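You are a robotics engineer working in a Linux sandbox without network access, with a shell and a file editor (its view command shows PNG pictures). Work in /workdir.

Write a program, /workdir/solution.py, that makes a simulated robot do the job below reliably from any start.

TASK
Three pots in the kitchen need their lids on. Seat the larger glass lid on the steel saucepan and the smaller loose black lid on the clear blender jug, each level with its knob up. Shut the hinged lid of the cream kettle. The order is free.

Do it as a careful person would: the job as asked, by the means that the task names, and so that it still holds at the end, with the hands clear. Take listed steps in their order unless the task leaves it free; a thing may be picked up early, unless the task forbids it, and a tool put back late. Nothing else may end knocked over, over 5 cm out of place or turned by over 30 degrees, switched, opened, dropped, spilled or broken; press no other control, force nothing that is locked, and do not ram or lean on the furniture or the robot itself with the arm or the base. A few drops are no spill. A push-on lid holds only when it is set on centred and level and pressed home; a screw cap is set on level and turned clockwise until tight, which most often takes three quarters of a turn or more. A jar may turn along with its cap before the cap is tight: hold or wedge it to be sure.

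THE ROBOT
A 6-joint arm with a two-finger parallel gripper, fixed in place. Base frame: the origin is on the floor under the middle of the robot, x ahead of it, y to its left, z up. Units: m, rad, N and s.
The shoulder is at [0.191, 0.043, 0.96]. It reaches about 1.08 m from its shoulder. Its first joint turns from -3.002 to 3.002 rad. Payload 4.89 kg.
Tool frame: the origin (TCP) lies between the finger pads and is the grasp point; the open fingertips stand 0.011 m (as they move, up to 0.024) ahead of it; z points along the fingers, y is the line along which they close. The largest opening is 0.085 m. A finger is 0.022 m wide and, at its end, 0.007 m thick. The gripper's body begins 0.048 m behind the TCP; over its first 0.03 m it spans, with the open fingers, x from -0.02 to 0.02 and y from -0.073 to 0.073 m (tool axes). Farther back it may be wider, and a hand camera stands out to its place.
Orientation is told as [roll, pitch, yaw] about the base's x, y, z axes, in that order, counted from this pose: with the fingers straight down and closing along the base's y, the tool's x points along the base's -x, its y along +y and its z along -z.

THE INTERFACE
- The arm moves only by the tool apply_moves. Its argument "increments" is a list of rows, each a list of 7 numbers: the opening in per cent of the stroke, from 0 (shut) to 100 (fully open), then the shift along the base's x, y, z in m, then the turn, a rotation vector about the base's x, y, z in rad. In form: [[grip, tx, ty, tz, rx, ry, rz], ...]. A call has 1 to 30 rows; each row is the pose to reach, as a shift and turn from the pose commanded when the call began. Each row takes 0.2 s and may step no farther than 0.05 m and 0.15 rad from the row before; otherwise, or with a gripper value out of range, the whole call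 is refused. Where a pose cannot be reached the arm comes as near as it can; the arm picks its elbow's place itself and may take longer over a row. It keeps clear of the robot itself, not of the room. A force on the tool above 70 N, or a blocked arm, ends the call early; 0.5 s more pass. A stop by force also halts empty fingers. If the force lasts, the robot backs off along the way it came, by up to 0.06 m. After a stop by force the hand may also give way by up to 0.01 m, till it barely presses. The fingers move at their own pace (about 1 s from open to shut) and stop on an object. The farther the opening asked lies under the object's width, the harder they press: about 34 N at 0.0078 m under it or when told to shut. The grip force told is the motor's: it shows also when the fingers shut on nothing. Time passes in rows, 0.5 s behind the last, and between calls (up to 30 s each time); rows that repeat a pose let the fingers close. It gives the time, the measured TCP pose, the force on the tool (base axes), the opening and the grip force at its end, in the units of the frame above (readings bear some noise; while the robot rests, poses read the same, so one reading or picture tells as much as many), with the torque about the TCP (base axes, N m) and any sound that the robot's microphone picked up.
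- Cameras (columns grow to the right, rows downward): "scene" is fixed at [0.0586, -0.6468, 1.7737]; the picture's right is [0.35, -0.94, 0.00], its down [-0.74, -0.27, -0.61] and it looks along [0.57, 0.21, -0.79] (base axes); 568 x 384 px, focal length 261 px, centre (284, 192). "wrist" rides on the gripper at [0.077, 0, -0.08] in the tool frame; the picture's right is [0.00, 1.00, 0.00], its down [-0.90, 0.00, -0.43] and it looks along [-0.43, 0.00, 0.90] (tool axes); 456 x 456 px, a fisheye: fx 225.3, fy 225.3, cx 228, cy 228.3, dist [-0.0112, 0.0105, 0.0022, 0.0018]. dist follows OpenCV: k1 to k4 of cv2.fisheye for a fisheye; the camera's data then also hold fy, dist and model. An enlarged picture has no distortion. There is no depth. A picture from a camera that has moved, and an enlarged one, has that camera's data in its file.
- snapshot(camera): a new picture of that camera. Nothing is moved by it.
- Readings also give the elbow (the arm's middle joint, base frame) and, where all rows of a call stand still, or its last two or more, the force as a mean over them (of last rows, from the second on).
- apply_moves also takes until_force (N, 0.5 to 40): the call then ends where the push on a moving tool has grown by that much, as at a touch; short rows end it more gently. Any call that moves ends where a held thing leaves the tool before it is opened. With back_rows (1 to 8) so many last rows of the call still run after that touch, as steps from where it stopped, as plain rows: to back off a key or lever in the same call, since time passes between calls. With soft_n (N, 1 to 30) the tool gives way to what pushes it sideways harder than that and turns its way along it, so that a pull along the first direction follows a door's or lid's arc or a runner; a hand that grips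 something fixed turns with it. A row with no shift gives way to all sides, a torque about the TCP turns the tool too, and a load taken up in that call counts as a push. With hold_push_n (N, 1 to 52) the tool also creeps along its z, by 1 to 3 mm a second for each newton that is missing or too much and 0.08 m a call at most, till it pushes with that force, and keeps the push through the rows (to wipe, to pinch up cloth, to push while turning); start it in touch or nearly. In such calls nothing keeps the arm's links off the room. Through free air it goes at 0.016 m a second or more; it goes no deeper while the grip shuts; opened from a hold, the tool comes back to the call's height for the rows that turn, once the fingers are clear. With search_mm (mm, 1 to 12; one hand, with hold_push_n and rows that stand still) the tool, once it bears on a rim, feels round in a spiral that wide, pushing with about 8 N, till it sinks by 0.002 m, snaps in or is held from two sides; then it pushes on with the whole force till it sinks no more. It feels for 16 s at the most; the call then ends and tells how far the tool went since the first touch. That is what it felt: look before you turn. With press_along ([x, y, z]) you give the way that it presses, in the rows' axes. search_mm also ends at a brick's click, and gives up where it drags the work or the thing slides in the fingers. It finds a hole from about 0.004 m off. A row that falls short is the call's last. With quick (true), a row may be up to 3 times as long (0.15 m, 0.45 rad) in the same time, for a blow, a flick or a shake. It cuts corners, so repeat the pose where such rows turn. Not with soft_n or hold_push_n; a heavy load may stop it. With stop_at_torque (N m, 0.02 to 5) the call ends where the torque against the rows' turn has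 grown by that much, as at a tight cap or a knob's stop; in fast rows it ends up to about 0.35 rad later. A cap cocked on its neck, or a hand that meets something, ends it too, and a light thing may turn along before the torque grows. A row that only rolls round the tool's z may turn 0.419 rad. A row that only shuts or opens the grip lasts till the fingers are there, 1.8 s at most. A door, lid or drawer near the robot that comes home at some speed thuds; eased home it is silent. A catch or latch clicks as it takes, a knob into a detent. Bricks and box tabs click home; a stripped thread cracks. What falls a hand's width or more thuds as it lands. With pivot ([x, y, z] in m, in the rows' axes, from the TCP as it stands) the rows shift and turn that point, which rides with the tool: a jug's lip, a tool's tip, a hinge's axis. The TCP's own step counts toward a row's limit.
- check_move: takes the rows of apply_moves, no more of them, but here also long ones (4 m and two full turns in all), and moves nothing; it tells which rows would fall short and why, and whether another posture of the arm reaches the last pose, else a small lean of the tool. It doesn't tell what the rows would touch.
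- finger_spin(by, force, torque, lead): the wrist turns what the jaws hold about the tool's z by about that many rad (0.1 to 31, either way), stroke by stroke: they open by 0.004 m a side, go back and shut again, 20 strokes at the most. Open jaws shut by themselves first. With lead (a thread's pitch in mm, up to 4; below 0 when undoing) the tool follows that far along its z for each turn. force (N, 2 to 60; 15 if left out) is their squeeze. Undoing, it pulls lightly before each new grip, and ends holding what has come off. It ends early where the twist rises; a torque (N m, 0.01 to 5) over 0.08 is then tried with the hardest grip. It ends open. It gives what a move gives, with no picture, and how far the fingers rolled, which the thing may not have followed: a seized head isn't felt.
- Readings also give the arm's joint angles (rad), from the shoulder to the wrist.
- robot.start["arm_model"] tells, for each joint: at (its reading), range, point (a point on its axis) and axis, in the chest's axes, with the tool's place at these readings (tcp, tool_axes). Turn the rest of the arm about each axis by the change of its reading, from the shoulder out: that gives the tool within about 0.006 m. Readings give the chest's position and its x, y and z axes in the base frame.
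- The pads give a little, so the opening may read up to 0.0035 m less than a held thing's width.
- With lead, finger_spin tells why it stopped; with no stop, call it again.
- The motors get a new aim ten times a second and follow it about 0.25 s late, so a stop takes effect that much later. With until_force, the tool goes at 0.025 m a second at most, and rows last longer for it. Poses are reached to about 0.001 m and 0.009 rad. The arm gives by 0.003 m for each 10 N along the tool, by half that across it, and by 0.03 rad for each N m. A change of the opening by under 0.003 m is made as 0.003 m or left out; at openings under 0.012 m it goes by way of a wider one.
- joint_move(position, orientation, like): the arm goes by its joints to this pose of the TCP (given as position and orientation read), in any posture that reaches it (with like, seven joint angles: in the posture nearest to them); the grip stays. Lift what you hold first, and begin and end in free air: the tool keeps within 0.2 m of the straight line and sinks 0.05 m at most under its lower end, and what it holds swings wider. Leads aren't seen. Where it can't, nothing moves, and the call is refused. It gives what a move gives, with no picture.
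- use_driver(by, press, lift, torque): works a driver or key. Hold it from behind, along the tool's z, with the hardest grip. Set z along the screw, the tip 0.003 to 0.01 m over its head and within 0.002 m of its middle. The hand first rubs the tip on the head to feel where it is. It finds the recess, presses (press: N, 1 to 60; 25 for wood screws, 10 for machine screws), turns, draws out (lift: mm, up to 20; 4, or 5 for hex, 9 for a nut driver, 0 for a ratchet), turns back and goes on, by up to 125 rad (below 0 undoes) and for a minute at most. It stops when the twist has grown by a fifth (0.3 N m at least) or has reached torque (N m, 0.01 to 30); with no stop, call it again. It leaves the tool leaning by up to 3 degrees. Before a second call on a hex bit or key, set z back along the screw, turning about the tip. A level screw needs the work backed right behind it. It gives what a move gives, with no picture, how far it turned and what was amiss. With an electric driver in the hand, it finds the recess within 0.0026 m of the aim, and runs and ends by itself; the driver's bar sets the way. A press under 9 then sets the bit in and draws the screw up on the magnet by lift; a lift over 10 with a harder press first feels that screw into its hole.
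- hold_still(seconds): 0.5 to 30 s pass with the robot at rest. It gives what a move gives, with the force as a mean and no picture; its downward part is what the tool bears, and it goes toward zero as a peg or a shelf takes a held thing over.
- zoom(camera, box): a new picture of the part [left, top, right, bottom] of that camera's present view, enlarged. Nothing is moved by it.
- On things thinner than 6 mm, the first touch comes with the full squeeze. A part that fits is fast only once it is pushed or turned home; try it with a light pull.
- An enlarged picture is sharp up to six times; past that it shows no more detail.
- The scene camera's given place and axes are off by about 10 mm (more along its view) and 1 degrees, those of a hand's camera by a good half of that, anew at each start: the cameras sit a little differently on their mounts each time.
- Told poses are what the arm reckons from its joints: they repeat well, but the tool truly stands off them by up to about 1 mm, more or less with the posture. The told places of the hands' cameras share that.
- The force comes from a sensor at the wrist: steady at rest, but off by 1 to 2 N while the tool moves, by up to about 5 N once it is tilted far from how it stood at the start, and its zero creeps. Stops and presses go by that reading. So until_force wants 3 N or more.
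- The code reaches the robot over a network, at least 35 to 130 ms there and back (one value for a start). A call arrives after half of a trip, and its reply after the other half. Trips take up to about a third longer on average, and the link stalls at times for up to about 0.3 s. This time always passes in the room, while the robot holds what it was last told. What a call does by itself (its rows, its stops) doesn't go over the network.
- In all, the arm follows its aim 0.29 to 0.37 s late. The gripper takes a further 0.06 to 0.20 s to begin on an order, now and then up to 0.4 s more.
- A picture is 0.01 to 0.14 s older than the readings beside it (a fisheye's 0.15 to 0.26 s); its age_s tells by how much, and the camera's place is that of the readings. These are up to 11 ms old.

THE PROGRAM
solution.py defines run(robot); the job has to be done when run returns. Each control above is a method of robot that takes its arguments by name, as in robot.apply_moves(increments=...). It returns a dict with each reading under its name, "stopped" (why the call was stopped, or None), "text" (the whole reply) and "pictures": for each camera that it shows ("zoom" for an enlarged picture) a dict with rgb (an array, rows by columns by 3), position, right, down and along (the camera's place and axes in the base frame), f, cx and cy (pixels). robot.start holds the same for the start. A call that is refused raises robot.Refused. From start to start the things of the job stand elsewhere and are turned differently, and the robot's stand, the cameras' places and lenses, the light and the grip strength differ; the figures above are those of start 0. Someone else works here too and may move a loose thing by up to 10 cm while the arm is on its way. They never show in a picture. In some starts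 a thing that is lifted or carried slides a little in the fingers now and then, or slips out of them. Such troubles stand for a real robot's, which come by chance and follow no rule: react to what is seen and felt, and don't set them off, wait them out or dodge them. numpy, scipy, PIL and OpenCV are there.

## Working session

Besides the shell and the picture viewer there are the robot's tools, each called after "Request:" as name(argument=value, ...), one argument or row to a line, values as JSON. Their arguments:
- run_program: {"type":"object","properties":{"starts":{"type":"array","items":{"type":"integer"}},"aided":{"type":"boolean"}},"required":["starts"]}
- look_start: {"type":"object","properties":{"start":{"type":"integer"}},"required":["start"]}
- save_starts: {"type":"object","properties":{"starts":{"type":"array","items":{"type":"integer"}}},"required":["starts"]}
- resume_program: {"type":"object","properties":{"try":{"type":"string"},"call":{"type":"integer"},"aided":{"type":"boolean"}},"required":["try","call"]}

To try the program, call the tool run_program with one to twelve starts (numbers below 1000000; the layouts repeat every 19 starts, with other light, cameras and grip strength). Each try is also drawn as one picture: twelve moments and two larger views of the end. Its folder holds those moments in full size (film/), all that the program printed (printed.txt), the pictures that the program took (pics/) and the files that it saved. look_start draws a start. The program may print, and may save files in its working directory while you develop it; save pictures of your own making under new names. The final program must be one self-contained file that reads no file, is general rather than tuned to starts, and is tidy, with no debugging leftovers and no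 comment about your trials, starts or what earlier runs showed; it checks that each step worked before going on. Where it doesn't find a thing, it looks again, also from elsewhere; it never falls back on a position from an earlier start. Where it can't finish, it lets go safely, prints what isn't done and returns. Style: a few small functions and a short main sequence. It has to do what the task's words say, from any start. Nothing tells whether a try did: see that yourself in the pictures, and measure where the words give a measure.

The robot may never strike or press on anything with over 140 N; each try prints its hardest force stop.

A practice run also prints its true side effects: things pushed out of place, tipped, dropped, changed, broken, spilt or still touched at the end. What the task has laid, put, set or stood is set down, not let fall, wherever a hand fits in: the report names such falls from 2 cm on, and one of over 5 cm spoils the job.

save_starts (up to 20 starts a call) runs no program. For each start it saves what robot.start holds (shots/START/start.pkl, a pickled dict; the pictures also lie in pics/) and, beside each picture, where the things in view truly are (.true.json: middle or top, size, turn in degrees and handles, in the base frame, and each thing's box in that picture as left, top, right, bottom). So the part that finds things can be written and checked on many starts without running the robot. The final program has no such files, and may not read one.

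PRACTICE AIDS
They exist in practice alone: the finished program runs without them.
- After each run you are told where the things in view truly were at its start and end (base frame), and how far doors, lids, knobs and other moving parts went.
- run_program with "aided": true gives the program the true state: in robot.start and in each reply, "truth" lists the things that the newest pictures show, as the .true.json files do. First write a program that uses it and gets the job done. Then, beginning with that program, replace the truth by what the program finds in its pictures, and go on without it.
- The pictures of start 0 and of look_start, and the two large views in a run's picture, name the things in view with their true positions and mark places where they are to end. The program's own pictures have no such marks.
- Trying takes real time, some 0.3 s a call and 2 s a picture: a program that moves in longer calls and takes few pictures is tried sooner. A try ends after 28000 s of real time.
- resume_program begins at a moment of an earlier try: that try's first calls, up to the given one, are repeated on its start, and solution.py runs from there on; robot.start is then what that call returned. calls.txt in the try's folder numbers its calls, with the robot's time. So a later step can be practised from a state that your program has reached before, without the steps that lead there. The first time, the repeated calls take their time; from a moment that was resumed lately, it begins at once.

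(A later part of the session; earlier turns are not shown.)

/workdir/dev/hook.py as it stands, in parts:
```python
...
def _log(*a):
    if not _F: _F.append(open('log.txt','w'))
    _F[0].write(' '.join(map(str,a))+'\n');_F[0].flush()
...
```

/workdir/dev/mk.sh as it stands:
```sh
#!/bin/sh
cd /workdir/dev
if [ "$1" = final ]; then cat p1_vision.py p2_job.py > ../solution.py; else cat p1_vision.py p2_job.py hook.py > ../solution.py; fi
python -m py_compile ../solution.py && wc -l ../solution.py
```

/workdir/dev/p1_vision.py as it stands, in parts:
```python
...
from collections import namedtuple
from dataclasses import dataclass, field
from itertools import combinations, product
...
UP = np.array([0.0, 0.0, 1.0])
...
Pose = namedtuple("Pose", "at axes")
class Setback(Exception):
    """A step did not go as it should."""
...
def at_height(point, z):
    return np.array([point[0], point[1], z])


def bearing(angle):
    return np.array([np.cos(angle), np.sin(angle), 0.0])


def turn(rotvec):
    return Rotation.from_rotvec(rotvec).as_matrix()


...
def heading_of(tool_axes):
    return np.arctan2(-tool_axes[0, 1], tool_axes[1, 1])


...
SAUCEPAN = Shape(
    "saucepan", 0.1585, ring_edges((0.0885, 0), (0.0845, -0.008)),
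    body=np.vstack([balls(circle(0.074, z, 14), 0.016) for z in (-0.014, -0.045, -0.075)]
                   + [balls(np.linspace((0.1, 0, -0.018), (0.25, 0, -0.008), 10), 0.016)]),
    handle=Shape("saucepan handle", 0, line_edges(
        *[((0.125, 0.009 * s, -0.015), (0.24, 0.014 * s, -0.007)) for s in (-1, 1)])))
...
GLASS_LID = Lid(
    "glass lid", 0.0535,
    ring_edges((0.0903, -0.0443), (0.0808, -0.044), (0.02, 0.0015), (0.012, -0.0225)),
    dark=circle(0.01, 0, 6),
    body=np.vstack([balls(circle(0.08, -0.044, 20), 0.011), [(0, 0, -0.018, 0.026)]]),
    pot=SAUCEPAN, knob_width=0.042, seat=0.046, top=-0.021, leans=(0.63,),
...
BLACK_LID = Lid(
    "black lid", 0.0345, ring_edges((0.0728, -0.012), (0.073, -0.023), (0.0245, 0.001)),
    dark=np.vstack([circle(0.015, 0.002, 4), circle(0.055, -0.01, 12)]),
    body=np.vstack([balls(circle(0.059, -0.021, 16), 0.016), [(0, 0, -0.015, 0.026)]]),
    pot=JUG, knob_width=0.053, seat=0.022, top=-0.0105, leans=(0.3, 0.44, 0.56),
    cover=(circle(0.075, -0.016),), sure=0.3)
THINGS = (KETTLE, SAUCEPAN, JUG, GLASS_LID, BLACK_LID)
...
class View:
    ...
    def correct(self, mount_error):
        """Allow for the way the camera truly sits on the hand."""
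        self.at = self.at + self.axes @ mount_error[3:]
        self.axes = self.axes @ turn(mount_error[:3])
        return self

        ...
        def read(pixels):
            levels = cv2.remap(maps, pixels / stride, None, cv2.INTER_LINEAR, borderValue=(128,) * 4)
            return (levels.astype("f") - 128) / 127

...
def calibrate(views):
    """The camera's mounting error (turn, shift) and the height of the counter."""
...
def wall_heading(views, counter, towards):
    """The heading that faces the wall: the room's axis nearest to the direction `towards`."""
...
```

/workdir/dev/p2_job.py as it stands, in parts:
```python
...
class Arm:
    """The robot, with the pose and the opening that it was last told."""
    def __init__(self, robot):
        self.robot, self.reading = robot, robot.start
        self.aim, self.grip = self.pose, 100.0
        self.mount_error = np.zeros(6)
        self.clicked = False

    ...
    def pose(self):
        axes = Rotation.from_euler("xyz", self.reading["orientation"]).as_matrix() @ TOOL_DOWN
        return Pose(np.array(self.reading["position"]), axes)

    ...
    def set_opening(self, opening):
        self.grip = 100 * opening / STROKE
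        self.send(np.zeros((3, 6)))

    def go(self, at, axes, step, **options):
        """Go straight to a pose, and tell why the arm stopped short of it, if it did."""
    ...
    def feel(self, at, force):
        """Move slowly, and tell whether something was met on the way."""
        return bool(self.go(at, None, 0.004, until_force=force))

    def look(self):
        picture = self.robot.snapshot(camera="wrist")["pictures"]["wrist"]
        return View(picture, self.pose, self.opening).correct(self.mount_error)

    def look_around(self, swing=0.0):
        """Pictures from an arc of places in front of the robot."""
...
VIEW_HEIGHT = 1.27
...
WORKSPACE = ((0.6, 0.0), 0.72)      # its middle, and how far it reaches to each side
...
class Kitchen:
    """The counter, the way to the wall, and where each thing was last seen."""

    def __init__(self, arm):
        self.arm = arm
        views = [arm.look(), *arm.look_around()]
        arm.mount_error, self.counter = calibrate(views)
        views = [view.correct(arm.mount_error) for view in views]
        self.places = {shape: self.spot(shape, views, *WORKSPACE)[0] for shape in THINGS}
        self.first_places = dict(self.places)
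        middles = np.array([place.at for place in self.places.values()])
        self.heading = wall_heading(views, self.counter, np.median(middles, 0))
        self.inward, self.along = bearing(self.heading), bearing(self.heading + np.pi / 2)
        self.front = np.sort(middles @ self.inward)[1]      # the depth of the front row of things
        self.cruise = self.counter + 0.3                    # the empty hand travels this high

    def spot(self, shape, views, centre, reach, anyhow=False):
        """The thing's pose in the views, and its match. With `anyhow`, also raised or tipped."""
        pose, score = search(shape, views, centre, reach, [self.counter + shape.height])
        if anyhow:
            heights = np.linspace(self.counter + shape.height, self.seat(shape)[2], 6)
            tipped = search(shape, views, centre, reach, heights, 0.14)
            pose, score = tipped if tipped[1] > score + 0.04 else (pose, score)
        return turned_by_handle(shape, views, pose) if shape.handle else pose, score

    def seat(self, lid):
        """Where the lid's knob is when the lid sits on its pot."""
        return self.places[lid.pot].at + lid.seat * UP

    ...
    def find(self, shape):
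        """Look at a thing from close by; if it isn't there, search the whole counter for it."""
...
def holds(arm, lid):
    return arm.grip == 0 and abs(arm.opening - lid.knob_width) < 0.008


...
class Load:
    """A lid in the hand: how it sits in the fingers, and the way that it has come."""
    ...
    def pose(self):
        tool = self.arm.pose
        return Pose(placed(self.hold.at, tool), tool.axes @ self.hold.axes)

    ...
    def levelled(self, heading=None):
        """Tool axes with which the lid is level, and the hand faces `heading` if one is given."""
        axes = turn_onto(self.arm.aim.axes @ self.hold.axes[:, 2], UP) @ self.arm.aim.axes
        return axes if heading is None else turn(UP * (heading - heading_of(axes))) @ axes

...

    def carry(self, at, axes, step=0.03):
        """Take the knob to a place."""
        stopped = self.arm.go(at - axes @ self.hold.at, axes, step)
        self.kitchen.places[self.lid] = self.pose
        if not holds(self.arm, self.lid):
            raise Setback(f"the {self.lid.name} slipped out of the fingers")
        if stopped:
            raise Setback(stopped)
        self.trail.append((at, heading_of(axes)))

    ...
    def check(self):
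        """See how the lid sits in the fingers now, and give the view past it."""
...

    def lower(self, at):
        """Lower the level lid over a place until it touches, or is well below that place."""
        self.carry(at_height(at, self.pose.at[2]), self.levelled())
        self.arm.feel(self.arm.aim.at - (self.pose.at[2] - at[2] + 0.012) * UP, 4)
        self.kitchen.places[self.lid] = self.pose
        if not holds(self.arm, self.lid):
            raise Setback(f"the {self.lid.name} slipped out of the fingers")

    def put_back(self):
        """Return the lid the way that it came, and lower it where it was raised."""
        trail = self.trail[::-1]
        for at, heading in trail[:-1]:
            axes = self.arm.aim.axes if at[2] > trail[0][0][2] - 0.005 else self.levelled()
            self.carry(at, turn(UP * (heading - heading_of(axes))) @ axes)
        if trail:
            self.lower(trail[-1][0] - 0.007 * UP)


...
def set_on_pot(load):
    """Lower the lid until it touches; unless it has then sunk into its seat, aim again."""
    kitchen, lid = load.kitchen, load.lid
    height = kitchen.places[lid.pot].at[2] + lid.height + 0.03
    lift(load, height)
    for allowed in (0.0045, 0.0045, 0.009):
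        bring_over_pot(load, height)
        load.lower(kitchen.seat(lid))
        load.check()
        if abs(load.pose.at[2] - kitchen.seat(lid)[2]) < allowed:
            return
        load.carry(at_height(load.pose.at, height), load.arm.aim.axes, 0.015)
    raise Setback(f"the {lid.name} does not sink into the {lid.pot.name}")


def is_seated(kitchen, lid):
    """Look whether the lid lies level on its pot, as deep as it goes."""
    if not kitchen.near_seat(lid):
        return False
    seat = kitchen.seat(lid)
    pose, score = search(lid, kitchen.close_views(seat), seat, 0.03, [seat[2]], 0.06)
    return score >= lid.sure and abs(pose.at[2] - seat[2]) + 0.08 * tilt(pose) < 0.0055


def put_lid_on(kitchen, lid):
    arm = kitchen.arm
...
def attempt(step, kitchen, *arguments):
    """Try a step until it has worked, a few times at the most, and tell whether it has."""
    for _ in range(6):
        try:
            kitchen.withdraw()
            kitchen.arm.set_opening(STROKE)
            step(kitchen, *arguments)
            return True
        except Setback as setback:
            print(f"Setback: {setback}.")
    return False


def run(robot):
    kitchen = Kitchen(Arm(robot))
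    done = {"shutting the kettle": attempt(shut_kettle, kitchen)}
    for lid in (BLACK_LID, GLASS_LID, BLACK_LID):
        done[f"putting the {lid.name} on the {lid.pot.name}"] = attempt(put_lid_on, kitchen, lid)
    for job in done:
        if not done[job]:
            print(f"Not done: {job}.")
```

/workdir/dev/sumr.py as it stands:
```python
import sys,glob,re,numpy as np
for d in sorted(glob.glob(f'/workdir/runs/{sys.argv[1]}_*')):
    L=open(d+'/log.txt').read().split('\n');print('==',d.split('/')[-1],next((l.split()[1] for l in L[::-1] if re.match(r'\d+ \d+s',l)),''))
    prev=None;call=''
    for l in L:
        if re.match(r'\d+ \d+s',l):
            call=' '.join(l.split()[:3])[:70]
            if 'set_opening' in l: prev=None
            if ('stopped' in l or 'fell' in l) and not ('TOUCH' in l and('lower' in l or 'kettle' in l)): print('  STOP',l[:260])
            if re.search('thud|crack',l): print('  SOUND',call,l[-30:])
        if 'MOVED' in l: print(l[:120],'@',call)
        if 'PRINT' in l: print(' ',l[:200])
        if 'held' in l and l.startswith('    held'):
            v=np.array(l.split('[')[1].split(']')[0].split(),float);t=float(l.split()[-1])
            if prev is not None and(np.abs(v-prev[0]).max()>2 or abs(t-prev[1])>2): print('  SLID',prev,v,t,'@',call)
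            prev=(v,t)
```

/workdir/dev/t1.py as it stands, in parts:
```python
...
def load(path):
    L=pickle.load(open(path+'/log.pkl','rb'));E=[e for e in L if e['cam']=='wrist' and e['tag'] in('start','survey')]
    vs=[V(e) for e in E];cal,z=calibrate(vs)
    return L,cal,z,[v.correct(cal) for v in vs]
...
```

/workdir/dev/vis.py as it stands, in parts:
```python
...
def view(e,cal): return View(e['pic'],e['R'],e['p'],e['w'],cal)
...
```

Request:
run_program(
  starts=[23,34,41,27,43,44,45,46],
  aided=true,
)

```text
start 23: the program ran to its end; ended at 177 s after 125 calls; force stops 0; side effects: none; picture: runs/012_start23/film.png
truly, at the start (base frame, m): saucepan lid middle [0.441, -0.327, 0.929], turned -105.0 degrees; saucepan middle [0.737, -0.256, 1.014], turned 126.0 degrees; blender lid middle [0.622, -0.085, 0.919], turned -135.0 degrees; blender jug middle [0.824, 0.113, 1.003], turned 52.0 degrees; kettle lid middle [0.589, -0.54, 1.172], turned to 82.0 degrees (shut 0.0, open 82.0); microwave door middle [0.037, -0.749, 1.041], turned to 0.0 degrees (shut 0.0, open 100.0); toaster lever middle [0.402, -0.657, 1.026], slid to -0.0 (shut 0.0, open 0.076); toaster browning dial middle [0.304, -0.601, 0.938], turned to 100.0 degrees (shut 0.0, open 250.0); slice of bread middle [0.507, -0.748, 1.457]; bowl middle [0.274, -0.444, 0.931], turned -135.0 degrees; orange middle [0.381, -0.875, 1.486]; toaster middle [0.424, -0.679, 0.995], turned -135.0 degrees
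truly, at the end (base frame, m): saucepan lid middle [0.785, -0.324, 1.08], turned -105.0 degrees; saucepan middle [0.737, -0.256, 1.014], turned 126.0 degrees; blender lid middle [0.807, 0.092, 1.112], turned -132.0 degrees; blender jug middle [0.824, 0.113, 1.003], turned 52.0 degrees; kettle lid middle [0.625, -0.505, 1.115], turned to -0.0 degrees (shut 0.0, open 82.0); sandwich press plate middle [1.061, 0.028, 0.993], turned to -0.0 degrees (shut 0.0, open 100.0)
truly, parts that move: kettle lid turns from 0 (shut) to 82 (open) degrees: 82 at the start, -0 to 82 on the way, -0 at the end; microwave door turns from 0 (shut) to 100 (open) degrees: 0 at the start, 0 to 0 on the way, 0 at the end; toaster lever slides from 0 (shut) to 76 (open) mm: -0 at the start, -0 to -0 on the way, -0 at the end; toaster browning dial turns from 0 (shut) to 250 (open) degrees: 100 at the start, 100 to 100 on the way, 100 at the end; kettle switch turns from 0 (shut) to 14 (open) degrees: 0 at the start, 0 to 0 on the way, 0 at the end; induction plate heat dial turns from 210 (shut) to 0 (open) degrees: 210 at the start, 210 to 210 on the way, 210 at the end; toaster cancel button slides from 0 (shut) to 2 (open) mm: -0 at the start, -0 to -0 on the way, -0 at the end; sandwich press switch turns from -7 (shut) to 7 (open) degrees: -7 at the start, -7 to -7 on the way, -7 at the end

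start 34: the program ran to its end; ended at 181 s after 124 calls; force stops 0; side effects: none; picture: runs/012_start34/film.png
truly, at the start (base frame, m): saucepan lid middle [0.45, -0.323, 0.929], turned 91.0 degrees; saucepan middle [0.844, -0.231, 1.014], turned 45.0 degrees; blender lid middle [0.622, -0.085, 0.919], turned -135.0 degrees; blender jug middle [0.859, 0.186, 1.003], turned 49.0 degrees; kettle lid middle [0.589, -0.54, 1.172], turned to 82.0 degrees (shut 0.0, open 82.0); induction plate heat dial middle [0.631, -0.178, 0.937], turned to 210.0 degrees (shut 210.0, open 0.0)
truly, at the end (base frame, m): saucepan lid middle [0.785, -0.29, 1.08], turned 91.0 degrees; saucepan middle [0.844, -0.231, 1.014], turned 45.0 degrees; blender lid middle [0.839, 0.167, 1.112], turned -133.0 degrees; blender jug middle [0.859, 0.186, 1.003], turned 49.0 degrees; kettle lid middle [0.625, -0.505, 1.115], turned to -0.0 degrees (shut 0.0, open 82.0); teaspoon middle [1.073, 0.369, 0.907], turned -125.0 degrees
truly, parts that move: kettle lid turns from 0 (shut) to 82 (open) degrees: 82 at the start, -0 to 82 on the way, -0 at the end; induction plate heat dial turns from 210 (shut) to 0 (open) degrees: 210 at the start, 210 to 210 on the way, 210 at the end; toaster cancel button slides from 0 (shut) to 2 (open) mm: -0 at the start, -0 to -0 on the way, -0 at the end; toaster lever slides from 0 (shut) to 76 (open) mm: -0 at the start, -0 to -0 on the way, -0 at the end; toaster browning dial turns from 0 (shut) to 250 (open) degrees: 100 at the start, 100 to 100 on the way, 100 at the end; kettle switch turns from 0 (shut) to 14 (open) degrees: 0 at the start, 0 to 0 on the way, 0 at the end; sandwich press plate turns from 0 (shut) to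 100 (open) degrees: -0 at the start, -0 to -0 on the way, -0 at the end; sandwich press switch turns from -7 (shut) to 7 (open) degrees: -7 at the start, -7 to -7 on the way, -7 at the end

start 41: the program ran to its end; ended at 199 s after 134 calls; force stops 0; side effects: none; picture: runs/012_start41/film.png
truly, at the start (base frame, m): saucepan lid middle [0.426, -0.378, 0.929], turned -9.0 degrees; saucepan middle [0.809, -0.323, 1.014], turned 62.0 degrees; blender lid middle [0.636, -0.103, 0.919], turned 46.0 degrees; blender jug middle [0.803, 0.011, 1.003], turned 45.0 degrees; kettle lid middle [0.589, -0.611, 1.172], turned to 82.0 degrees (shut 0.0, open 82.0)
truly, at the end (base frame, m): saucepan lid middle [0.77, -0.397, 1.08], turned -8.0 degrees; saucepan middle [0.809, -0.323, 1.014], turned 62.0 degrees; blender lid middle [0.783, -0.006, 1.112], turned 46.0 degrees; blender jug middle [0.803, 0.011, 1.003], turned 45.0 degrees; kettle lid middle [0.624, -0.576, 1.115], turned to -0.0 degrees (shut 0.0, open 82.0); sandwich press plate middle [1.061, -0.043, 0.993], turned to -0.0 degrees (shut 0.0, open 100.0)
truly, parts that move: kettle lid turns from 0 (shut) to 82 (open) degrees: 82 at the start, -0 to 82 on the way, -0 at the end; induction plate heat dial turns from 210 (shut) to 0 (open) degrees: 210 at the start, 210 to 210 on the way, 210 at the end; kettle switch turns from 0 (shut) to 14 (open) degrees: 0 at the start, 0 to 0 on the way, 0 at the end; toaster lever slides from 0 (shut) to 76 (open) mm: -0 at the start, -0 to -0 on the way, -0 at the end; toaster cancel button slides from 0 (shut) to 2 (open) mm: -0 at the start, -0 to -0 on the way, -0 at the end; toaster browning dial turns from 0 (shut) to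 250 (open) degrees: 100 at the start, 100 to 100 on the way, 100 at the end; sandwich press switch turns from -7 (shut) to 7 (open) degrees: -7 at the start, -7 to -7 on the way, -7 at the end; sandwich press plate turns from 0 (shut) to 100 (open) degrees: -0 at the start, -0 to -0 on the way, -0 at the end

start 27: the program ran to its end; ended at 202 s after 135 calls; force stops 0; side effects: none; picture: runs/012_start27/film.png
truly, at the start (base frame, m): saucepan lid middle [0.403, -0.29, 0.929], turned -52.0 degrees; saucepan middle [0.72, -0.283, 1.014], turned 148.0 degrees; blender lid middle [0.587, -0.12, 0.919], turned -135.0 degrees; blender jug middle [0.767, 0.046, 1.003], turned 45.0 degrees; kettle lid middle [0.554, -0.575, 1.172], turned to 82.0 degrees (shut 0.0, open 82.0)
truly, at the end (base frame, m): saucepan lid middle [0.79, -0.326, 1.08], turned -53.0 degrees; saucepan middle [0.72, -0.283, 1.014], turned 148.0 degrees; blender lid middle [0.747, 0.029, 1.112], turned -138.0 degrees; blender jug middle [0.767, 0.046, 1.003], turned 45.0 degrees; kettle lid middle [0.589, -0.54, 1.115], turned to -0.0 degrees (shut 0.0, open 82.0); sandwich press plate middle [1.026, -0.008, 0.993], turned to -0.0 degrees (shut 0.0, open 100.0)
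truly, parts that move: kettle lid turns from 0 (shut) to 82 (open) degrees: 82 at the start, -0 to 82 on the way, -0 at the end; toaster cancel button slides from 0 (shut) to 2 (open) mm: -0 at the start, -0 to -0 on the way, -0 at the end; kettle switch turns from 0 (shut) to 14 (open) degrees: 0 at the start, 0 to 0 on the way, 0 at the end; toaster lever slides from 0 (shut) to 76 (open) mm: -0 at the start, -0 to -0 on the way, -0 at the end; toaster browning dial turns from 0 (shut) to 250 (open) degrees: 100 at the start, 100 to 100 on the way, 100 at the end; induction plate heat dial turns from 210 (shut) to 0 (open) degrees: 210 at the start, 210 to 210 on the way, 210 at the end; sandwich press switch turns from -7 (shut) to 7 (open) degrees: -7 at the start, -7 to -7 on the way, -7 at the end; sandwich press plate turns from 0 (shut) to 100 (open) degrees: -0 at the start, -0 to -0 on the way, -0 at the end

start 43: the program ran to its end; ended at 176 s after 124 calls; force stops 0; side effects: none; picture: runs/012_start43/film.png
truly, at the start (base frame, m): saucepan lid middle [0.428, -0.306, 0.929], turned -28.0 degrees; saucepan middle [0.844, -0.231, 1.014], turned 45.0 degrees; blender lid middle [0.622, -0.085, 0.919], turned -135.0 degrees; blender jug middle [0.803, 0.081, 1.003], turned 45.0 degrees; kettle lid middle [0.589, -0.54, 1.172], turned to 82.0 degrees (shut 0.0, open 82.0); bowl middle [0.274, -0.444, 0.931], turned -135.0 degrees; toaster lever middle [0.402, -0.657, 1.026], slid to -0.0 (shut 0.0, open 0.076); slice of bread middle [0.606, -0.649, 1.457]; slice of bread middle [0.507, -0.748, 1.457]; toaster browning dial middle [0.304, -0.601, 0.938], turned to 100.0 degrees (shut 0.0, open 250.0)
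truly, at the end (base frame, m): saucepan lid middle [0.784, -0.291, 1.081], turned -31.0 degrees; saucepan middle [0.844, -0.231, 1.014], turned 45.0 degrees; blender lid middle [0.784, 0.064, 1.112], turned -130.0 degrees; blender jug middle [0.803, 0.081, 1.003], turned 45.0 degrees; kettle lid middle [0.625, -0.505, 1.115], turned to -0.0 degrees (shut 0.0, open 82.0); sandwich press plate middle [1.061, 0.028, 0.993], turned to -0.0 degrees (shut 0.0, open 100.0)
truly, parts that move: kettle lid turns from 0 (shut) to 82 (open) degrees: 82 at the start, -0 to 82 on the way, -0 at the end; toaster lever slides from 0 (shut) to 76 (open) mm: -0 at the start, -0 to -0 on the way, -0 at the end; toaster browning dial turns from 0 (shut) to 250 (open) degrees: 100 at the start, 100 to 100 on the way, 100 at the end; kettle switch turns from 0 (shut) to 14 (open) degrees: 0 at the start, 0 to 0 on the way, 0 at the end; induction plate heat dial turns from 210 (shut) to 0 (open) degrees: 210 at the start, 210 to 210 on the way, 210 at the end; toaster cancel button slides from 0 (shut) to 2 (open) mm: -0 at the start, -0 to -0 on the way, -0 at the end; sandwich press switch turns from -7 (shut) to 7 (open) degrees: -7 at the start, -7 to -7 on the way, -7 at the end; sandwich press plate turns from 0 (shut) to 100 (open) degrees: -0 at the start, -0 to -0 on the way, -0 at the end

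start 44: the program ran to its end; ended at 192 s after 138 calls; force stops 0; side effects: none; picture: runs/012_start44/film.png
truly, at the start (base frame, m): saucepan lid middle [0.526, -0.305, 0.929], turned -56.0 degrees; saucepan middle [0.877, -0.222, 1.014], turned -147.0 degrees; blender lid middle [0.658, -0.049, 0.919], turned -135.0 degrees; blender jug middle [0.836, 0.152, 1.003], turned 41.0 degrees; kettle lid middle [0.625, -0.505, 1.172], turned to 82.0 degrees (shut 0.0, open 82.0)
truly, at the end (base frame, m): saucepan lid middle [0.947, -0.177, 1.08], turned -55.0 degrees; saucepan middle [0.877, -0.222, 1.014], turned -147.0 degrees; blender lid middle [0.817, 0.134, 1.112], turned -135.0 degrees; blender jug middle [0.836, 0.152, 1.003], turned 41.0 degrees; kettle lid middle [0.66, -0.469, 1.115], turned to -0.0 degrees (shut 0.0, open 82.0)
truly, parts that move: kettle lid turns from 0 (shut) to 82 (open) degrees: 82 at the start, -0 to 82 on the way, -0 at the end; toaster lever slides from 0 (shut) to 76 (open) mm: -0 at the start, -0 to -0 on the way, -0 at the end; toaster browning dial turns from 0 (shut) to 250 (open) degrees: 100 at the start, 100 to 100 on the way, 100 at the end; kettle switch turns from 0 (shut) to 14 (open) degrees: 0 at the start, 0 to 0 on the way, 0 at the end; induction plate heat dial turns from 210 (shut) to 0 (open) degrees: 210 at the start, 210 to 210 on the way, 210 at the end; toaster cancel button slides from 0 (shut) to 2 (open) mm: -0 at the start, -0 to -0 on the way, -0 at the end; sandwich press switch turns from -7 (shut) to 7 (open) degrees: -7 at the start, -7 to -7 on the way, -7 at the end; sandwich press plate turns from 0 (shut) to 100 (open) degrees: -0 at the start, -0 to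 -0 on the way, -0 at the end

start 45: the program ran to its end; ended at 183 s after 125 calls; force stops 0; side effects: none; picture: runs/012_start45/film.png
truly, at the start (base frame, m): saucepan lid middle [0.395, -0.278, 0.929], turned 31.0 degrees; saucepan middle [0.765, -0.222, 1.014], turned 41.0 degrees; blender lid middle [0.611, 0.004, 0.919], turned -139.0 degrees; blender jug middle [0.767, 0.117, 1.003], turned 45.0 degrees; kettle lid middle [0.554, -0.505, 1.172], turned to 82.0 degrees (shut 0.0, open 82.0)
truly, at the end (base frame, m): saucepan lid middle [0.702, -0.277, 1.08], turned 31.0 degrees; saucepan middle [0.765, -0.222, 1.014], turned 41.0 degrees; blender lid middle [0.749, 0.099, 1.112], turned -139.0 degrees; blender jug middle [0.767, 0.117, 1.003], turned 45.0 degrees; kettle lid middle [0.589, -0.469, 1.115], turned to -0.0 degrees (shut 0.0, open 82.0); sandwich press plate middle [1.026, 0.063, 0.993], turned to -0.0 degrees (shut 0.0, open 100.0)
truly, parts that move: kettle lid turns from 0 (shut) to 82 (open) degrees: 82 at the start, -0 to 82 on the way, -0 at the end; toaster lever slides from 0 (shut) to 76 (open) mm: -0 at the start, -0 to -0 on the way, -0 at the end; kettle switch turns from 0 (shut) to 14 (open) degrees: 0 at the start, 0 to 0 on the way, 0 at the end; toaster browning dial turns from 0 (shut) to 250 (open) degrees: 100 at the start, 100 to 100 on the way, 100 at the end; induction plate heat dial turns from 210 (shut) to 0 (open) degrees: 210 at the start, 210 to 210 on the way, 210 at the end; toaster cancel button slides from 0 (shut) to 2 (open) mm: -0 at the start, -0 to -0 on the way, -0 at the end; sandwich press switch turns from -7 (shut) to 7 (open) degrees: -7 at the start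, -7 to -7 on the way, -7 at the end; sandwich press plate turns from 0 (shut) to 100 (open) degrees: -0 at the start, -0 to -0 on the way, -0 at the end

start 46: the program ran to its end; ended at 202 s after 135 calls; force stops 0; side effects: none; picture: runs/012_start46/film.png
truly, at the start (base frame, m): saucepan lid middle [0.403, -0.29, 0.929], turned -52.0 degrees; saucepan middle [0.72, -0.283, 1.014], turned 148.0 degrees; blender lid middle [0.587, -0.12, 0.919], turned -135.0 degrees; blender jug middle [0.767, 0.046, 1.003], turned 45.0 degrees; kettle lid middle [0.554, -0.575, 1.172], turned to 82.0 degrees (shut 0.0, open 82.0)
truly, at the end (base frame, m): saucepan lid middle [0.791, -0.327, 1.08], turned -52.0 degrees; saucepan middle [0.72, -0.283, 1.014], turned 148.0 degrees; blender lid middle [0.748, 0.029, 1.112], turned -134.0 degrees; blender jug middle [0.767, 0.046, 1.003], turned 45.0 degrees; kettle lid middle [0.589, -0.54, 1.115], turned to -0.0 degrees (shut 0.0, open 82.0); sandwich press plate middle [1.026, -0.008, 0.993], turned to -0.0 degrees (shut 0.0, open 100.0)
truly, parts that move: kettle lid turns from 0 (shut) to 82 (open) degrees: 82 at the start, -0 to 82 on the way, -0 at the end; toaster cancel button slides from 0 (shut) to 2 (open) mm: -0 at the start, -0 to -0 on the way, -0 at the end; kettle switch turns from 0 (shut) to 14 (open) degrees: 0 at the start, 0 to 0 on the way, 0 at the end; toaster lever slides from 0 (shut) to 76 (open) mm: -0 at the start, -0 to -0 on the way, -0 at the end; toaster browning dial turns from 0 (shut) to 250 (open) degrees: 100 at the start, 100 to 100 on the way, 100 at the end; induction plate heat dial turns from 210 (shut) to 0 (open) degrees: 210 at the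 start, 210 to 210 on the way, 210 at the end; sandwich press plate turns from 0 (shut) to 100 (open) degrees: -0 at the start, -0 to -0 on the way, -0 at the end; sandwich press switch turns from -7 (shut) to 7 (open) degrees: -7 at the start, -7 to -7 on the way, -7 at the end
```

```bash
cd /workdir; python dev/sumr.py 012 | cut -c1-190; grep CWD runs/012_start23/log.txt; for d in runs/012_*; do echo $d $(grep "check slide" $d/log.txt | awk '{printf "%s/%s ",$3,$5}'); done; for d in runs/012_*; do echo $d $(grep -m1 held $d/log.txt); done
```

```text
== 012_start23 177s
== 012_start27 202s
  STOP 48 80s put_lid_on>take>feel [0.3297 0.4988 0.955 ] F [0.7, -0.5, 1.6] w 0.0775 {'until_force': 5} stopped in row 14: TOUCH 
  MOVED blender lid [0.3302 0.4999 0.919 ] [0.3599 0.4929 0.919 ] tilt 0 @ 48 80s put_lid_on>take>feel
  SLID (array([  0.4,   3.3, -28.6]), 0.0) [ -0.3   3.4 -31.6] 0.0 @ 112 173s ut_lid_on>set_on_pot>bring_over_pot>follow>carry
  SLID (array([ -0.4,   3.1, -31.6]), 0.0) [  0.1   2.4 -35.6] 2.0 @ 117 182s put_lid_on>set_on_pot>lower>feel
== 012_start34 181s
  SLID (array([ -0.3,   1.1, -30.3]), 1.0) [ -0.2   1.1 -34.1] 0.0 @ 56 90s put_lid_on>set_on_pot>lift>follow>carry
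  SLID (array([ -0.1,   4.5, -29.5]), 0.0) [ -0.6   3.5 -34.2] 1.0 @ 100 150s put_lid_on>set_on_pot>lift>follow>carry
  SLID (array([ -0.6,   3.5, -34.2]), 1.0) [  0.4   3.3 -36.8] 2.0 @ 101 152s ut_lid_on>set_on_pot>bring_over_pot>follow>carry
== 012_start41 199s
  MOVED blender lid [0.3769 0.5226 0.919 ] [0.3528 0.5424 0.919 ] tilt 0 @ 47 76s put_lid_on>take
  STOP 48 79s put_lid_on>take>feel [0.3761 0.5197 0.951 ] F [-0.1, -0.4, 1.2] w 0.0771 {'until_force': 5} stopped in row 15: TOUCH 
  SLID (array([ -0.1,   4.9, -28. ]), 0.0) [ -0.1   4.7 -31.4] 0.0 @ 116 179s put_lid_on>set_on_pot>lower>feel
== 012_start43 176s
  SLID (array([  0.1,   3.7, -29.4]), 0.0) [  0.6   3.  -33.3] 2.0 @ 100 146s put_lid_on>set_on_pot>lift>follow>carry
== 012_start44 192s
  MOVED saucepan lid [0.1563 0.5876 0.929 ] [0.2008 0.5431 0.929 ] tilt 0 @ 89 127s put_lid_on>take
  MOVED saucepan lid [0.2008 0.5431 0.929 ] [0.2107 0.5332 0.929 ] tilt 0 @ 89 127s put_lid_on>take
  SLID (array([ -0.4,   4.4, -28.8]), 0.0) [ -1.3   3.  -34. ] 2.0 @ 114 161s put_lid_on>set_on_pot>lift>follow>carry
== 012_start45 183s
== 012_start46 202s
  MOVED blender lid [0.3302 0.4999 0.919 ] [0.3868 0.4872 0.919 ] tilt 0 @ 47 76s put_lid_on>take
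  STOP 48 80s put_lid_on>take>feel [0.3294 0.4962 0.9549] F [-0.3, -0.2, 1.9] w 0.0777 {'until_force': 5} stopped in row 14: TOUCH 
CWD /workdir/runs/012_start23
runs/012_start23 -0.05/0.5 -0.02/0.5 0.06/0.5 0.08/0.4 0.01/0.0 -0.01/0.0 0.02/0.0 0.01/0.1
runs/012_start27 -0.04/0.0 -0.02/0.0 -0.00/0.0 0.15/0.1 -0.02/0.0 0.13/0.0 0.13/0.0 0.35/2.0
runs/012_start34 -0.06/0.5 0.30/0.5 0.29/0.6 0.34/1.2 -0.01/1.1 0.36/1.4 0.35/0.4 0.35/0.3
runs/012_start41 -0.03/0.0 -0.00/0.0 0.02/0.3 -0.04/0.1 -0.02/0.0 -0.01/0.1 0.00/0.1 0.18/0.1
runs/012_start43 0.01/0.5 0.02/0.5 0.06/0.5 0.08/0.5 0.01/0.0 0.16/1.4 0.16/0.2 0.14/0.1
runs/012_start44 0.03/0.5 0.08/0.5 0.03/0.5 0.02/0.4 0.00/0.0 0.24/1.7 0.24/0.8 0.23/0.2
runs/012_start45 -0.04/0.7 -0.02/0.7 -0.01/0.7 -0.05/0.5 0.01/0.0 0.02/0.0 0.01/0.0 0.02/0.0
runs/012_start46 -0.00/0.0 0.01/0.1 -0.01/0.1 -0.01/0.2 0.02/0.1 -0.00/0.1 0.03/0.1 -0.01/0.0
runs/012_start23 held [ -0.7 2.4 -29.3] tilt 0
runs/012_start27 held [ 0.1 0.8 -28.7] tilt 0
runs/012_start34 held [ -0.1 1.8 -29.8] tilt 0
runs/012_start41 held [ -0.4 2.1 -27.7] tilt 0
runs/012_start43 held [ -0.1 0.4 -28.8] tilt 0
runs/012_start44 held [ 0.6 1.3 -28.3] tilt 0
runs/012_start45 held [ 0.7 1.1 -27.6] tilt 0
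runs/012_start46 held [ -0.1 3.1 -28.6] tilt 0
```

```bash
cd /workdir; python - <<'E'
p='dev/p2_job.py'; s=open(p).read()
def rep(a,b):
    global s
    assert s.count(a)==1,(s.count(a),a)
    s=s.replace(a,b)

rep('''    def __init__(self, arm):
        self.arm = arm
        views = [arm.look(), *arm.look_around()]
        arm.mount_error, self.counter = calibrate(views)
        views = [view.correct(arm.mount_error) for view in views]
        self.places = {shape: self.spot(shape, views, *WORKSPACE)[0] for shape in THINGS}
        self.first_places = dict(self.places)
        middles = np.array([place.at for place in self.places.values()])
        self.heading = wall_heading(views, self.counter, np.median(middles, 0))
        self.inward, self.along = bearing(self.heading), bearing(self.heading + np.pi / 2)
        self.front = np.sort(middles @ self.inward)[1]      # the depth of the front row of things
        self.cruise = self.counter + 0.3                    # the empty hand travels this high
''','''    def __init__(self, arm):
        self.arm = arm
        self.cruise = VIEW_HEIGHT       # the empty hand travels this high

    def survey(self):
        """Calibrate the camera, and find the counter, the wall and the things."""
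        arm = self.arm
        arm.mount_error = np.zeros(6)
        views = [arm.look(), *arm.look_around()]
        arm.mount_error, self.counter = calibrate(views)
        views = [view.correct(arm.mount_error) for view in views]
        fits = {shape: self.spot(shape, views, *WORKSPACE) for shape in THINGS}
        self.places = {shape: pose for shape, (pose, _) in fits.items()}
        middles = np.array([place.at for place in self.places.values()])
        self.heading = wall_heading(views, self.counter, np.median(middles, 0))
        self.inward, self.along = bearing(self.heading), bearing(self.heading + np.pi / 2)
        self.front = np.sort(middles @ self.inward)[1]      # the depth of the front row of things
        self.cruise = self.counter + 0.3
        for shape, (_, score) in fits.items():
            if score < shape.sure:
                self.find(shape)
        self.first_places = dict(self.places)
''')
rep('''    def lower(self, at):
        """Lower the level lid over a place until it touches, or is well below that place."""
        self.carry(at_height(at, self.pose.at[2]), self.levelled())
        self.arm.feel(self.arm.aim.at - (self.pose.at[2] - at[2] + 0.012) * UP, 4)
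        self.kitchen.places[self.lid] = self.pose
        if not holds(self.arm, self.lid):
            raise Setback(f"the {self.lid.name} slipped out of the fingers")

    def put_back(self):
        """Return the lid the way that it came, and lower it where it was raised."""
        trail = self.trail[::-1]
        for at, heading in trail[:-1]:
            axes = self.arm.aim.axes if at[2] > trail[0][0][2] - 0.005 else self.levelled()
            self.carry(at, turn(UP * (heading - heading_of(axes))) @ axes)
        if trail:
            self.lower(trail[-1][0] - 0.007 * UP)
''','''    def lower(self, z):
        """Lower the lid until it touches, or its knob is well below a height."""
        self.arm.feel(self.arm.aim.at - (self.pose.at[2] - z + 0.012) * UP, 4)
        self.confirm()

    def put_back(self):
        """Return the lid the way that it came, as far as that goes, and set it down there."""
        with suppress(Setback):
            for at, heading in self.trail[::-1]:
                self.carry(at, self.levelled(heading))
        if holds(self.arm, self.lid):
            self.lower(self.kitchen.counter + self.lid.height)
''')
rep('''        stopped = self.arm.go(at - axes @ self.hold.at, axes, step)
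        self.kitchen.places[self.lid] = self.pose
        if not holds(self.arm, self.lid):
            raise Setback(f"the {self.lid.name} slipped out of the fingers")
        if stopped:
''','''        stopped = self.arm.go(at - axes @ self.hold.at, axes, step)
        self.confirm()
        if stopped:
''')
rep('''    def carry(self, at, axes, step=0.03):
''','''    def confirm(self):
        """Note where the lid has got to, and make sure that it is still held."""
        self.kitchen.places[self.lid] = self.pose
        if not holds(self.arm, self.lid):
            raise Setback(f"the {self.lid.name} slipped out of the fingers")

    def carry(self, at, axes, step=0.03):
''')
rep('''        load.lower(kitchen.seat(lid))
        load.check()
        if abs(load.pose.at[2] - kitchen.seat(lid)[2]) < allowed:
''','''        seat = kitchen.seat(lid)
        load.carry(at_height(seat, height), load.levelled())
        load.lower(seat[2])
        load.check()
        if abs(load.pose.at[2] - seat[2]) < allowed:
''')
rep('''        except Setback as setback:
            print''','''        except (Setback, kitchen.arm.robot.Refused) as setback:
            print''')
rep('''    done = {"shutting the kettle": attempt(shut_kettle, kitchen)}
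    for lid in (BLACK_LID, GLASS_LID, BLACK_LID):
        done[f"putting the {lid.name} on the {lid.pot.name}"] = attempt(put_lid_on, kitchen, lid)
''','''    found = attempt(Kitchen.survey, kitchen)
    done = {"shutting the kettle": found and attempt(shut_kettle, kitchen)}
    for lid in (BLACK_LID, GLASS_LID, BLACK_LID):
        job = f"putting the {lid.name} on the {lid.pot.name}"
        done[job] = found and attempt(put_lid_on, kitchen, lid)
''')
open(p,'w').write(s)
p='dev/p1_vision.py'; s=open(p).read()
rep('''from dataclasses import''','''from contextlib import suppress
from dataclasses import''')
open(p,'w').write(s)
E
cat > dev/faults.py <<'E'

# ---- dev faults (keyed by start number 1000+k*100+...)
_ST=int(os.getcwd().split('start')[-1].split('_')[0]); _K=_ST//1000; _once=set()
def _first(key):
    if key in _once: return False
    _once.add(key); _log('FAULT',key); return True
_OFF={1:(.009,0),2:(.009,0),3:(0,-.016),7:(-.012,.012),9:(0,.03)}
_lo=Load.lower
def _lower(s,z):
    k=s.kitchen
    if _K in _OFF and z>1.05 and _first(('off',s.lid.name)):
        s.carry(s.pose.at+_OFF[_K][0]*k.along+_OFF[_K][1]*k.inward,s.arm.aim.axes)
        if _K==7: s.arm.set_opening(s.lid.wide); s.confirm()
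        _lo(s,z)
        if _K in(2,3,9): raise _Accept()
    else: _lo(s,z)
Load.lower=_lower
class _Accept(Exception): pass
_sp=set_on_pot
def set_on_pot(load):
    try: _sp(load)
    except _Accept: pass
_spot=Kitchen.spot
def _spot2(s,shape,views,centre,reach,anyhow=False):
    p,sc=_spot(s,shape,views,centre,reach,anyhow)
    if _K==4 and reach==.13 and _first(('unseen',shape.name)): sc=0
    if _K==5 and reach>.5 and shape in(SAUCEPAN,BLACK_LID) and _first(('lost',shape.name)): p,sc=Pose(p.at+.35*bearing(.8),p.axes),.1
    return p,sc
Kitchen.spot=_spot2
_send=Arm.send
def _send2(s,rows,**o):
    r=_send(s,rows,**o)
    if _K==5 and s.clicked and _first('deaf'): s.clicked=False
    return r
Arm.send=_send2
_bo=bring_over_pot
def bring_over_pot(load,height):
    k=load.kitchen
    if _K==6 and _first(('drop',load.lid.name)): load.arm.set_opening(load.lid.wide); load.confirm()
    if _K==8 and _first(('potmoved',load.lid.name)):
        p=k.places[load.lid.pot]; k.places[load.lid.pot]=Pose(p.at+.08*k.along-.03*k.inward,p.axes)
    _bo(load,height)
E
sed -i 's#cat p1_vision.py p2_job.py hook.py >#cat p1_vision.py p2_job.py hook.py faults.py >#' dev/mk.sh; dev/mk.sh
sed -i "s/if 'PRINT' in l:/if 'PRINT' in l or 'FAULT' in l or l.startswith('END') and 'lid' in l and len(sys.argv)>2:/" dev/sumr.py
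```

```text
1008 ../solution.py
```

Request:
run_program(
  starts=[1001,2002,3003,4004,5005,8008],
  aided=true,
)

```text
start 1001: the program ran to its end; ended at 189 s after 136 calls; force stops 0; side effects: none; picture: runs/013_start1001/film.png
truly, at the start (base frame, m): saucepan lid middle [0.434, -0.288, 0.929], turned 27.0 degrees; saucepan middle [0.75, -0.264, 1.014], turned 128.0 degrees; blender lid middle [0.622, -0.085, 0.919], turned -135.0 degrees; blender jug middle [0.784, 0.108, 1.003], turned 54.0 degrees; kettle lid middle [0.589, -0.54, 1.172], turned to 82.0 degrees (shut 0.0, open 82.0)
truly, at the end (base frame, m): saucepan lid middle [0.801, -0.33, 1.08], turned 34.0 degrees; saucepan middle [0.75, -0.264, 1.014], turned 128.0 degrees; blender lid middle [0.772, 0.09, 1.112], turned -129.0 degrees; blender jug middle [0.784, 0.108, 1.003], turned 54.0 degrees; kettle lid middle [0.625, -0.505, 1.115], turned to -0.0 degrees (shut 0.0, open 82.0)
truly, parts that move: kettle lid turns from 0 (shut) to 82 (open) degrees: 82 at the start, -0 to 82 on the way, -0 at the end; toaster lever slides from 0 (shut) to 76 (open) mm: -0 at the start, -0 to -0 on the way, -0 at the end; toaster browning dial turns from 0 (shut) to 250 (open) degrees: 100 at the start, 100 to 100 on the way, 100 at the end; kettle switch turns from 0 (shut) to 14 (open) degrees: 0 at the start, 0 to 0 on the way, 0 at the end; induction plate heat dial turns from 210 (shut) to 0 (open) degrees: 210 at the start, 210 to 210 on the way, 210 at the end; toaster cancel button slides from 0 (shut) to 2 (open) mm: -0 at the start, -0 to -0 on the way, -0 at the end; sandwich press switch turns from -7 (shut) to 7 (open) degrees: -7 at the start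, -7 to -7 on the way, -7 at the end; sandwich press plate turns from 0 (shut) to 100 (open) degrees: -0 at the start, -0 to -0 on the way, -0 at the end

start 2002: the program ran to its end; ended at 297 s after 223 calls; force stops 0; side effects: none; picture: runs/013_start2002/film.png
truly, at the start (base frame, m): saucepan lid middle [0.395, -0.278, 0.929], turned 31.0 degrees; saucepan middle [0.765, -0.222, 1.014], turned 41.0 degrees; blender lid middle [0.611, 0.004, 0.919], turned -139.0 degrees; blender jug middle [0.767, 0.117, 1.003], turned 45.0 degrees; kettle lid middle [0.554, -0.505, 1.172], turned to 82.0 degrees (shut 0.0, open 82.0); bowl middle [0.239, -0.409, 0.931], turned -135.0 degrees; toaster lever middle [0.367, -0.621, 1.026], slid to -0.0 (shut 0.0, open 0.076); toaster browning dial middle [0.268, -0.565, 0.938], turned to 100.0 degrees (shut 0.0, open 250.0)
truly, at the end (base frame, m): saucepan lid middle [0.702, -0.277, 1.08], turned 32.0 degrees; saucepan middle [0.765, -0.222, 1.014], turned 41.0 degrees; blender lid middle [0.747, 0.1, 1.112], turned -142.0 degrees; blender jug middle [0.767, 0.117, 1.003], turned 45.0 degrees; kettle lid middle [0.589, -0.469, 1.115], turned to -0.0 degrees (shut 0.0, open 82.0); sandwich press plate middle [1.026, 0.063, 0.993], turned to -0.0 degrees (shut 0.0, open 100.0)
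truly, parts that move: kettle lid turns from 0 (shut) to 82 (open) degrees: 82 at the start, -0 to 82 on the way, -0 at the end; toaster lever slides from 0 (shut) to 76 (open) mm: -0 at the start, -0 to -0 on the way, -0 at the end; toaster browning dial turns from 0 (shut) to 250 (open) degrees: 100 at the start, 100 to 100 on the way, 100 at the end; kettle switch turns from 0 (shut) to 14 (open) degrees: 0 at the start, 0 to 0 on the way, 0 at the end; induction plate heat dial turns from 210 (shut) to 0 (open) degrees: 210 at the start, 210 to 210 on the way, 210 at the end; toaster cancel button slides from 0 (shut) to 2 (open) mm: -0 at the start, -0 to -0 on the way, -0 at the end; sandwich press switch turns from -7 (shut) to 7 (open) degrees: -7 at the start, -7 to -7 on the way, -7 at the end; sandwich press plate turns from 0 (shut) to 100 (open) degrees: -0 at the start, -0 to -0 on the way, -0 at the end
Setback: the black lid does not sit right.
Setback: the glass lid does not sit right.

start 3003: the program ran to its end; ended at 381 s after 284 calls; force stops 0; side effects: none; picture: runs/013_start3003/film.png
truly, at the start (base frame, m): saucepan lid middle [0.417, -0.305, 0.929], turned 162.0 degrees; saucepan middle [0.725, -0.268, 1.014], turned 143.0 degrees; blender lid middle [0.622, -0.085, 0.919], turned -135.0 degrees; blender jug middle [0.803, 0.081, 1.003], turned 45.0 degrees; kettle lid middle [0.589, -0.54, 1.172], turned to 82.0 degrees (shut 0.0, open 82.0)
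truly, at the end (base frame, m): saucepan lid middle [0.791, -0.318, 1.08], turned 163.0 degrees; saucepan middle [0.725, -0.268, 1.014], turned 143.0 degrees; blender lid middle [0.785, 0.065, 1.112], turned -129.0 degrees; blender jug middle [0.803, 0.081, 1.003], turned 45.0 degrees; kettle lid middle [0.625, -0.505, 1.115], turned to -0.0 degrees (shut 0.0, open 82.0); sandwich press plate middle [1.061, 0.028, 0.993], turned to -0.0 degrees (shut 0.0, open 100.0)
truly, parts that move: kettle lid turns from 0 (shut) to 82 (open) degrees: 82 at the start, -0 to 82 on the way, -0 at the end; toaster lever slides from 0 (shut) to 76 (open) mm: -0 at the start, -0 to -0 on the way, -0 at the end; toaster browning dial turns from 0 (shut) to 250 (open) degrees: 100 at the start, 100 to 100 on the way, 100 at the end; kettle switch turns from 0 (shut) to 14 (open) degrees: 0 at the start, 0 to 0 on the way, 0 at the end; induction plate heat dial turns from 210 (shut) to 0 (open) degrees: 210 at the start, 210 to 210 on the way, 210 at the end; toaster cancel button slides from 0 (shut) to 2 (open) mm: -0 at the start, -0 to -0 on the way, -0 at the end; sandwich press switch turns from -7 (shut) to 7 (open) degrees: -7 at the start, -7 to -7 on the way, -7 at the end; sandwich press plate turns from 0 (shut) to 100 (open) degrees: -0 at the start, -0 to -0 on the way, -0 at the end
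Setback: the black lid has slid too far down in the fingers.
Setback: the black lid slipped out of the fingers.
Setback: the black lid does not sit right.
Setback: the glass lid does not sit right.

start 4004: the program ran to its end; ended at 317 s after 219 calls; force stops 0; side effects: none; picture: runs/013_start4004/film.png
truly, at the start (base frame, m): saucepan lid middle [0.417, -0.294, 0.929], turned 63.0 degrees; saucepan middle [0.799, -0.247, 1.014], turned -121.0 degrees; blender lid middle [0.565, -0.112, 0.919], turned 146.0 degrees; blender jug middle [0.803, 0.081, 1.003], turned 45.0 degrees; kettle lid middle [0.589, -0.54, 1.172], turned to 82.0 degrees (shut 0.0, open 82.0)
truly, at the end (base frame, m): saucepan lid middle [0.842, -0.175, 1.08], turned 71.0 degrees; saucepan middle [0.799, -0.247, 1.014], turned -121.0 degrees; blender lid middle [0.785, 0.064, 1.112], turned 150.0 degrees; blender jug middle [0.803, 0.081, 1.003], turned 45.0 degrees; kettle lid middle [0.625, -0.505, 1.115], turned to -0.0 degrees (shut 0.0, open 82.0); sandwich press plate middle [1.061, 0.028, 0.993], turned to -0.0 degrees (shut 0.0, open 100.0)
truly, parts that move: kettle lid turns from 0 (shut) to 82 (open) degrees: 82 at the start, -0 to 82 on the way, -0 at the end; toaster cancel button slides from 0 (shut) to 2 (open) mm: -0 at the start, -0 to -0 on the way, -0 at the end; toaster lever slides from 0 (shut) to 76 (open) mm: -0 at the start, -0 to -0 on the way, -0 at the end; toaster browning dial turns from 0 (shut) to 250 (open) degrees: 100 at the start, 100 to 100 on the way, 100 at the end; kettle switch turns from 0 (shut) to 14 (open) degrees: 0 at the start, 0 to 0 on the way, 0 at the end; induction plate heat dial turns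 from 210 (shut) to 0 (open) degrees: 210 at the start, 210 to 210 on the way, 210 at the end; sandwich press plate turns from 0 (shut) to 100 (open) degrees: -0 at the start, -0 to -0 on the way, -0 at the end; sandwich press switch turns from -7 (shut) to 7 (open) degrees: -7 at the start, -7 to -7 on the way, -7 at the end
Setback: the blender jug is not to be seen under the lid.
Setback: the saucepan is not to be seen under the lid.

start 5005: the program ran to its end; ended at 404 s after 268 calls; force stops 5, the hardest at 74 N; side effects: none; picture: runs/013_start5005/film.png
truly, at the start (base frame, m): saucepan lid middle [0.403, -0.29, 0.929], turned -52.0 degrees; saucepan middle [0.72, -0.283, 1.014], turned 148.0 degrees; blender lid middle [0.587, -0.12, 0.919], turned -135.0 degrees; blender jug middle [0.767, 0.046, 1.003], turned 45.0 degrees; kettle lid middle [0.554, -0.576, 1.172], turned to 82.0 degrees (shut 0.0, open 82.0); induction plate heat dial middle [0.595, -0.213, 0.937], turned to 210.0 degrees (shut 210.0, open 0.0)
truly, at the end (base frame, m): saucepan lid middle [0.791, -0.328, 1.08], turned -52.0 degrees; saucepan middle [0.72, -0.283, 1.014], turned 148.0 degrees; blender lid middle [0.748, 0.028, 1.112], turned -135.0 degrees; blender jug middle [0.767, 0.046, 1.003], turned 45.0 degrees; kettle lid middle [0.589, -0.54, 1.115], turned to -0.0 degrees (shut 0.0, open 82.0); sandwich press plate middle [1.026, -0.008, 0.993], turned to -0.0 degrees (shut 0.0, open 100.0)
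truly, parts that move: kettle lid turns from 0 (shut) to 82 (open) degrees: 82 at the start, -0 to 82 on the way, -0 at the end; induction plate heat dial turns from 210 (shut) to 0 (open) degrees: 210 at the start, 210 to 210 on the way, 210 at the end; kettle switch turns from 0 (shut) to 14 (open) degrees: 0 at the start, 0 to 0 on the way, 0 at the end; toaster lever slides from 0 (shut) to 76 (open) mm: -0 at the start, -0 to -0 on the way, -0 at the end; toaster browning dial turns from 0 (shut) to 250 (open) degrees: 100 at the start, 100 to 100 on the way, 100 at the end; toaster cancel button slides from 0 (shut) to 2 (open) mm: -0 at the start, -0 to -0 on the way, -0 at the end; sandwich press plate turns from 0 (shut) to 100 (open) degrees: -0 at the start, -0 to -0 on the way, -0 at the end; sandwich press switch turns from -7 (shut) to 7 (open) degrees: -7 at the start, -7 to -7 on the way, -7 at the end
Setback: the kettle's catch did not click.
Setback: the kettle's catch did not click.
Setback: the kettle's catch did not click.
Setback: the kettle's catch did not click.
Setback: the kettle's catch did not click.
Setback: the kettle's catch did not click.
Not done: shutting the kettle.

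start 8008: the program ran to its end; ended at 181 s after 133 calls; force stops 0; side effects: none; picture: runs/013_start8008/film.png
truly, at the start (base frame, m): saucepan lid middle [0.429, -0.392, 0.929], turned 123.0 degrees; saucepan middle [0.76, -0.304, 1.014], turned -136.0 degrees; blender lid middle [0.587, -0.12, 0.919], turned -135.0 degrees; blender jug middle [0.767, 0.046, 1.003], turned 45.0 degrees; kettle lid middle [0.554, -0.576, 1.172], turned to 82.0 degrees (shut 0.0, open 82.0)
truly, at the end (base frame, m): saucepan lid middle [0.82, -0.247, 1.08], turned 123.0 degrees; saucepan middle [0.76, -0.304, 1.014], turned -136.0 degrees; blender lid middle [0.749, 0.029, 1.112], turned -149.0 degrees; blender jug middle [0.767, 0.046, 1.003], turned 45.0 degrees; kettle lid middle [0.589, -0.54, 1.115], turned to -0.0 degrees (shut 0.0, open 82.0); sandwich press plate middle [1.026, -0.008, 0.993], turned to -0.0 degrees (shut 0.0, open 100.0)
truly, parts that move: kettle lid turns from 0 (shut) to 82 (open) degrees: 82 at the start, -0 to 82 on the way, -0 at the end; toaster cancel button slides from 0 (shut) to 2 (open) mm: -0 at the start, -0 to -0 on the way, -0 at the end; kettle switch turns from 0 (shut) to 14 (open) degrees: 0 at the start, 0 to 0 on the way, 0 at the end; toaster lever slides from 0 (shut) to 76 (open) mm: -0 at the start, -0 to -0 on the way, -0 at the end; toaster browning dial turns from 0 (shut) to 250 (open) degrees: 100 at the start, 100 to 100 on the way, 100 at the end; induction plate heat dial turns from 210 (shut) to 0 (open) degrees: 210 at the start, 210 to 210 on the way, 210 at the end; sandwich press switch turns from -7 (shut) to 7 (open) degrees: -7 at the start, -7 to -7 on the way, -7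 at the end; sandwich press plate turns from 0 (shut) to 100 (open) degrees: -0 at the start, -0 to -0 on the way, -0 at the end
```

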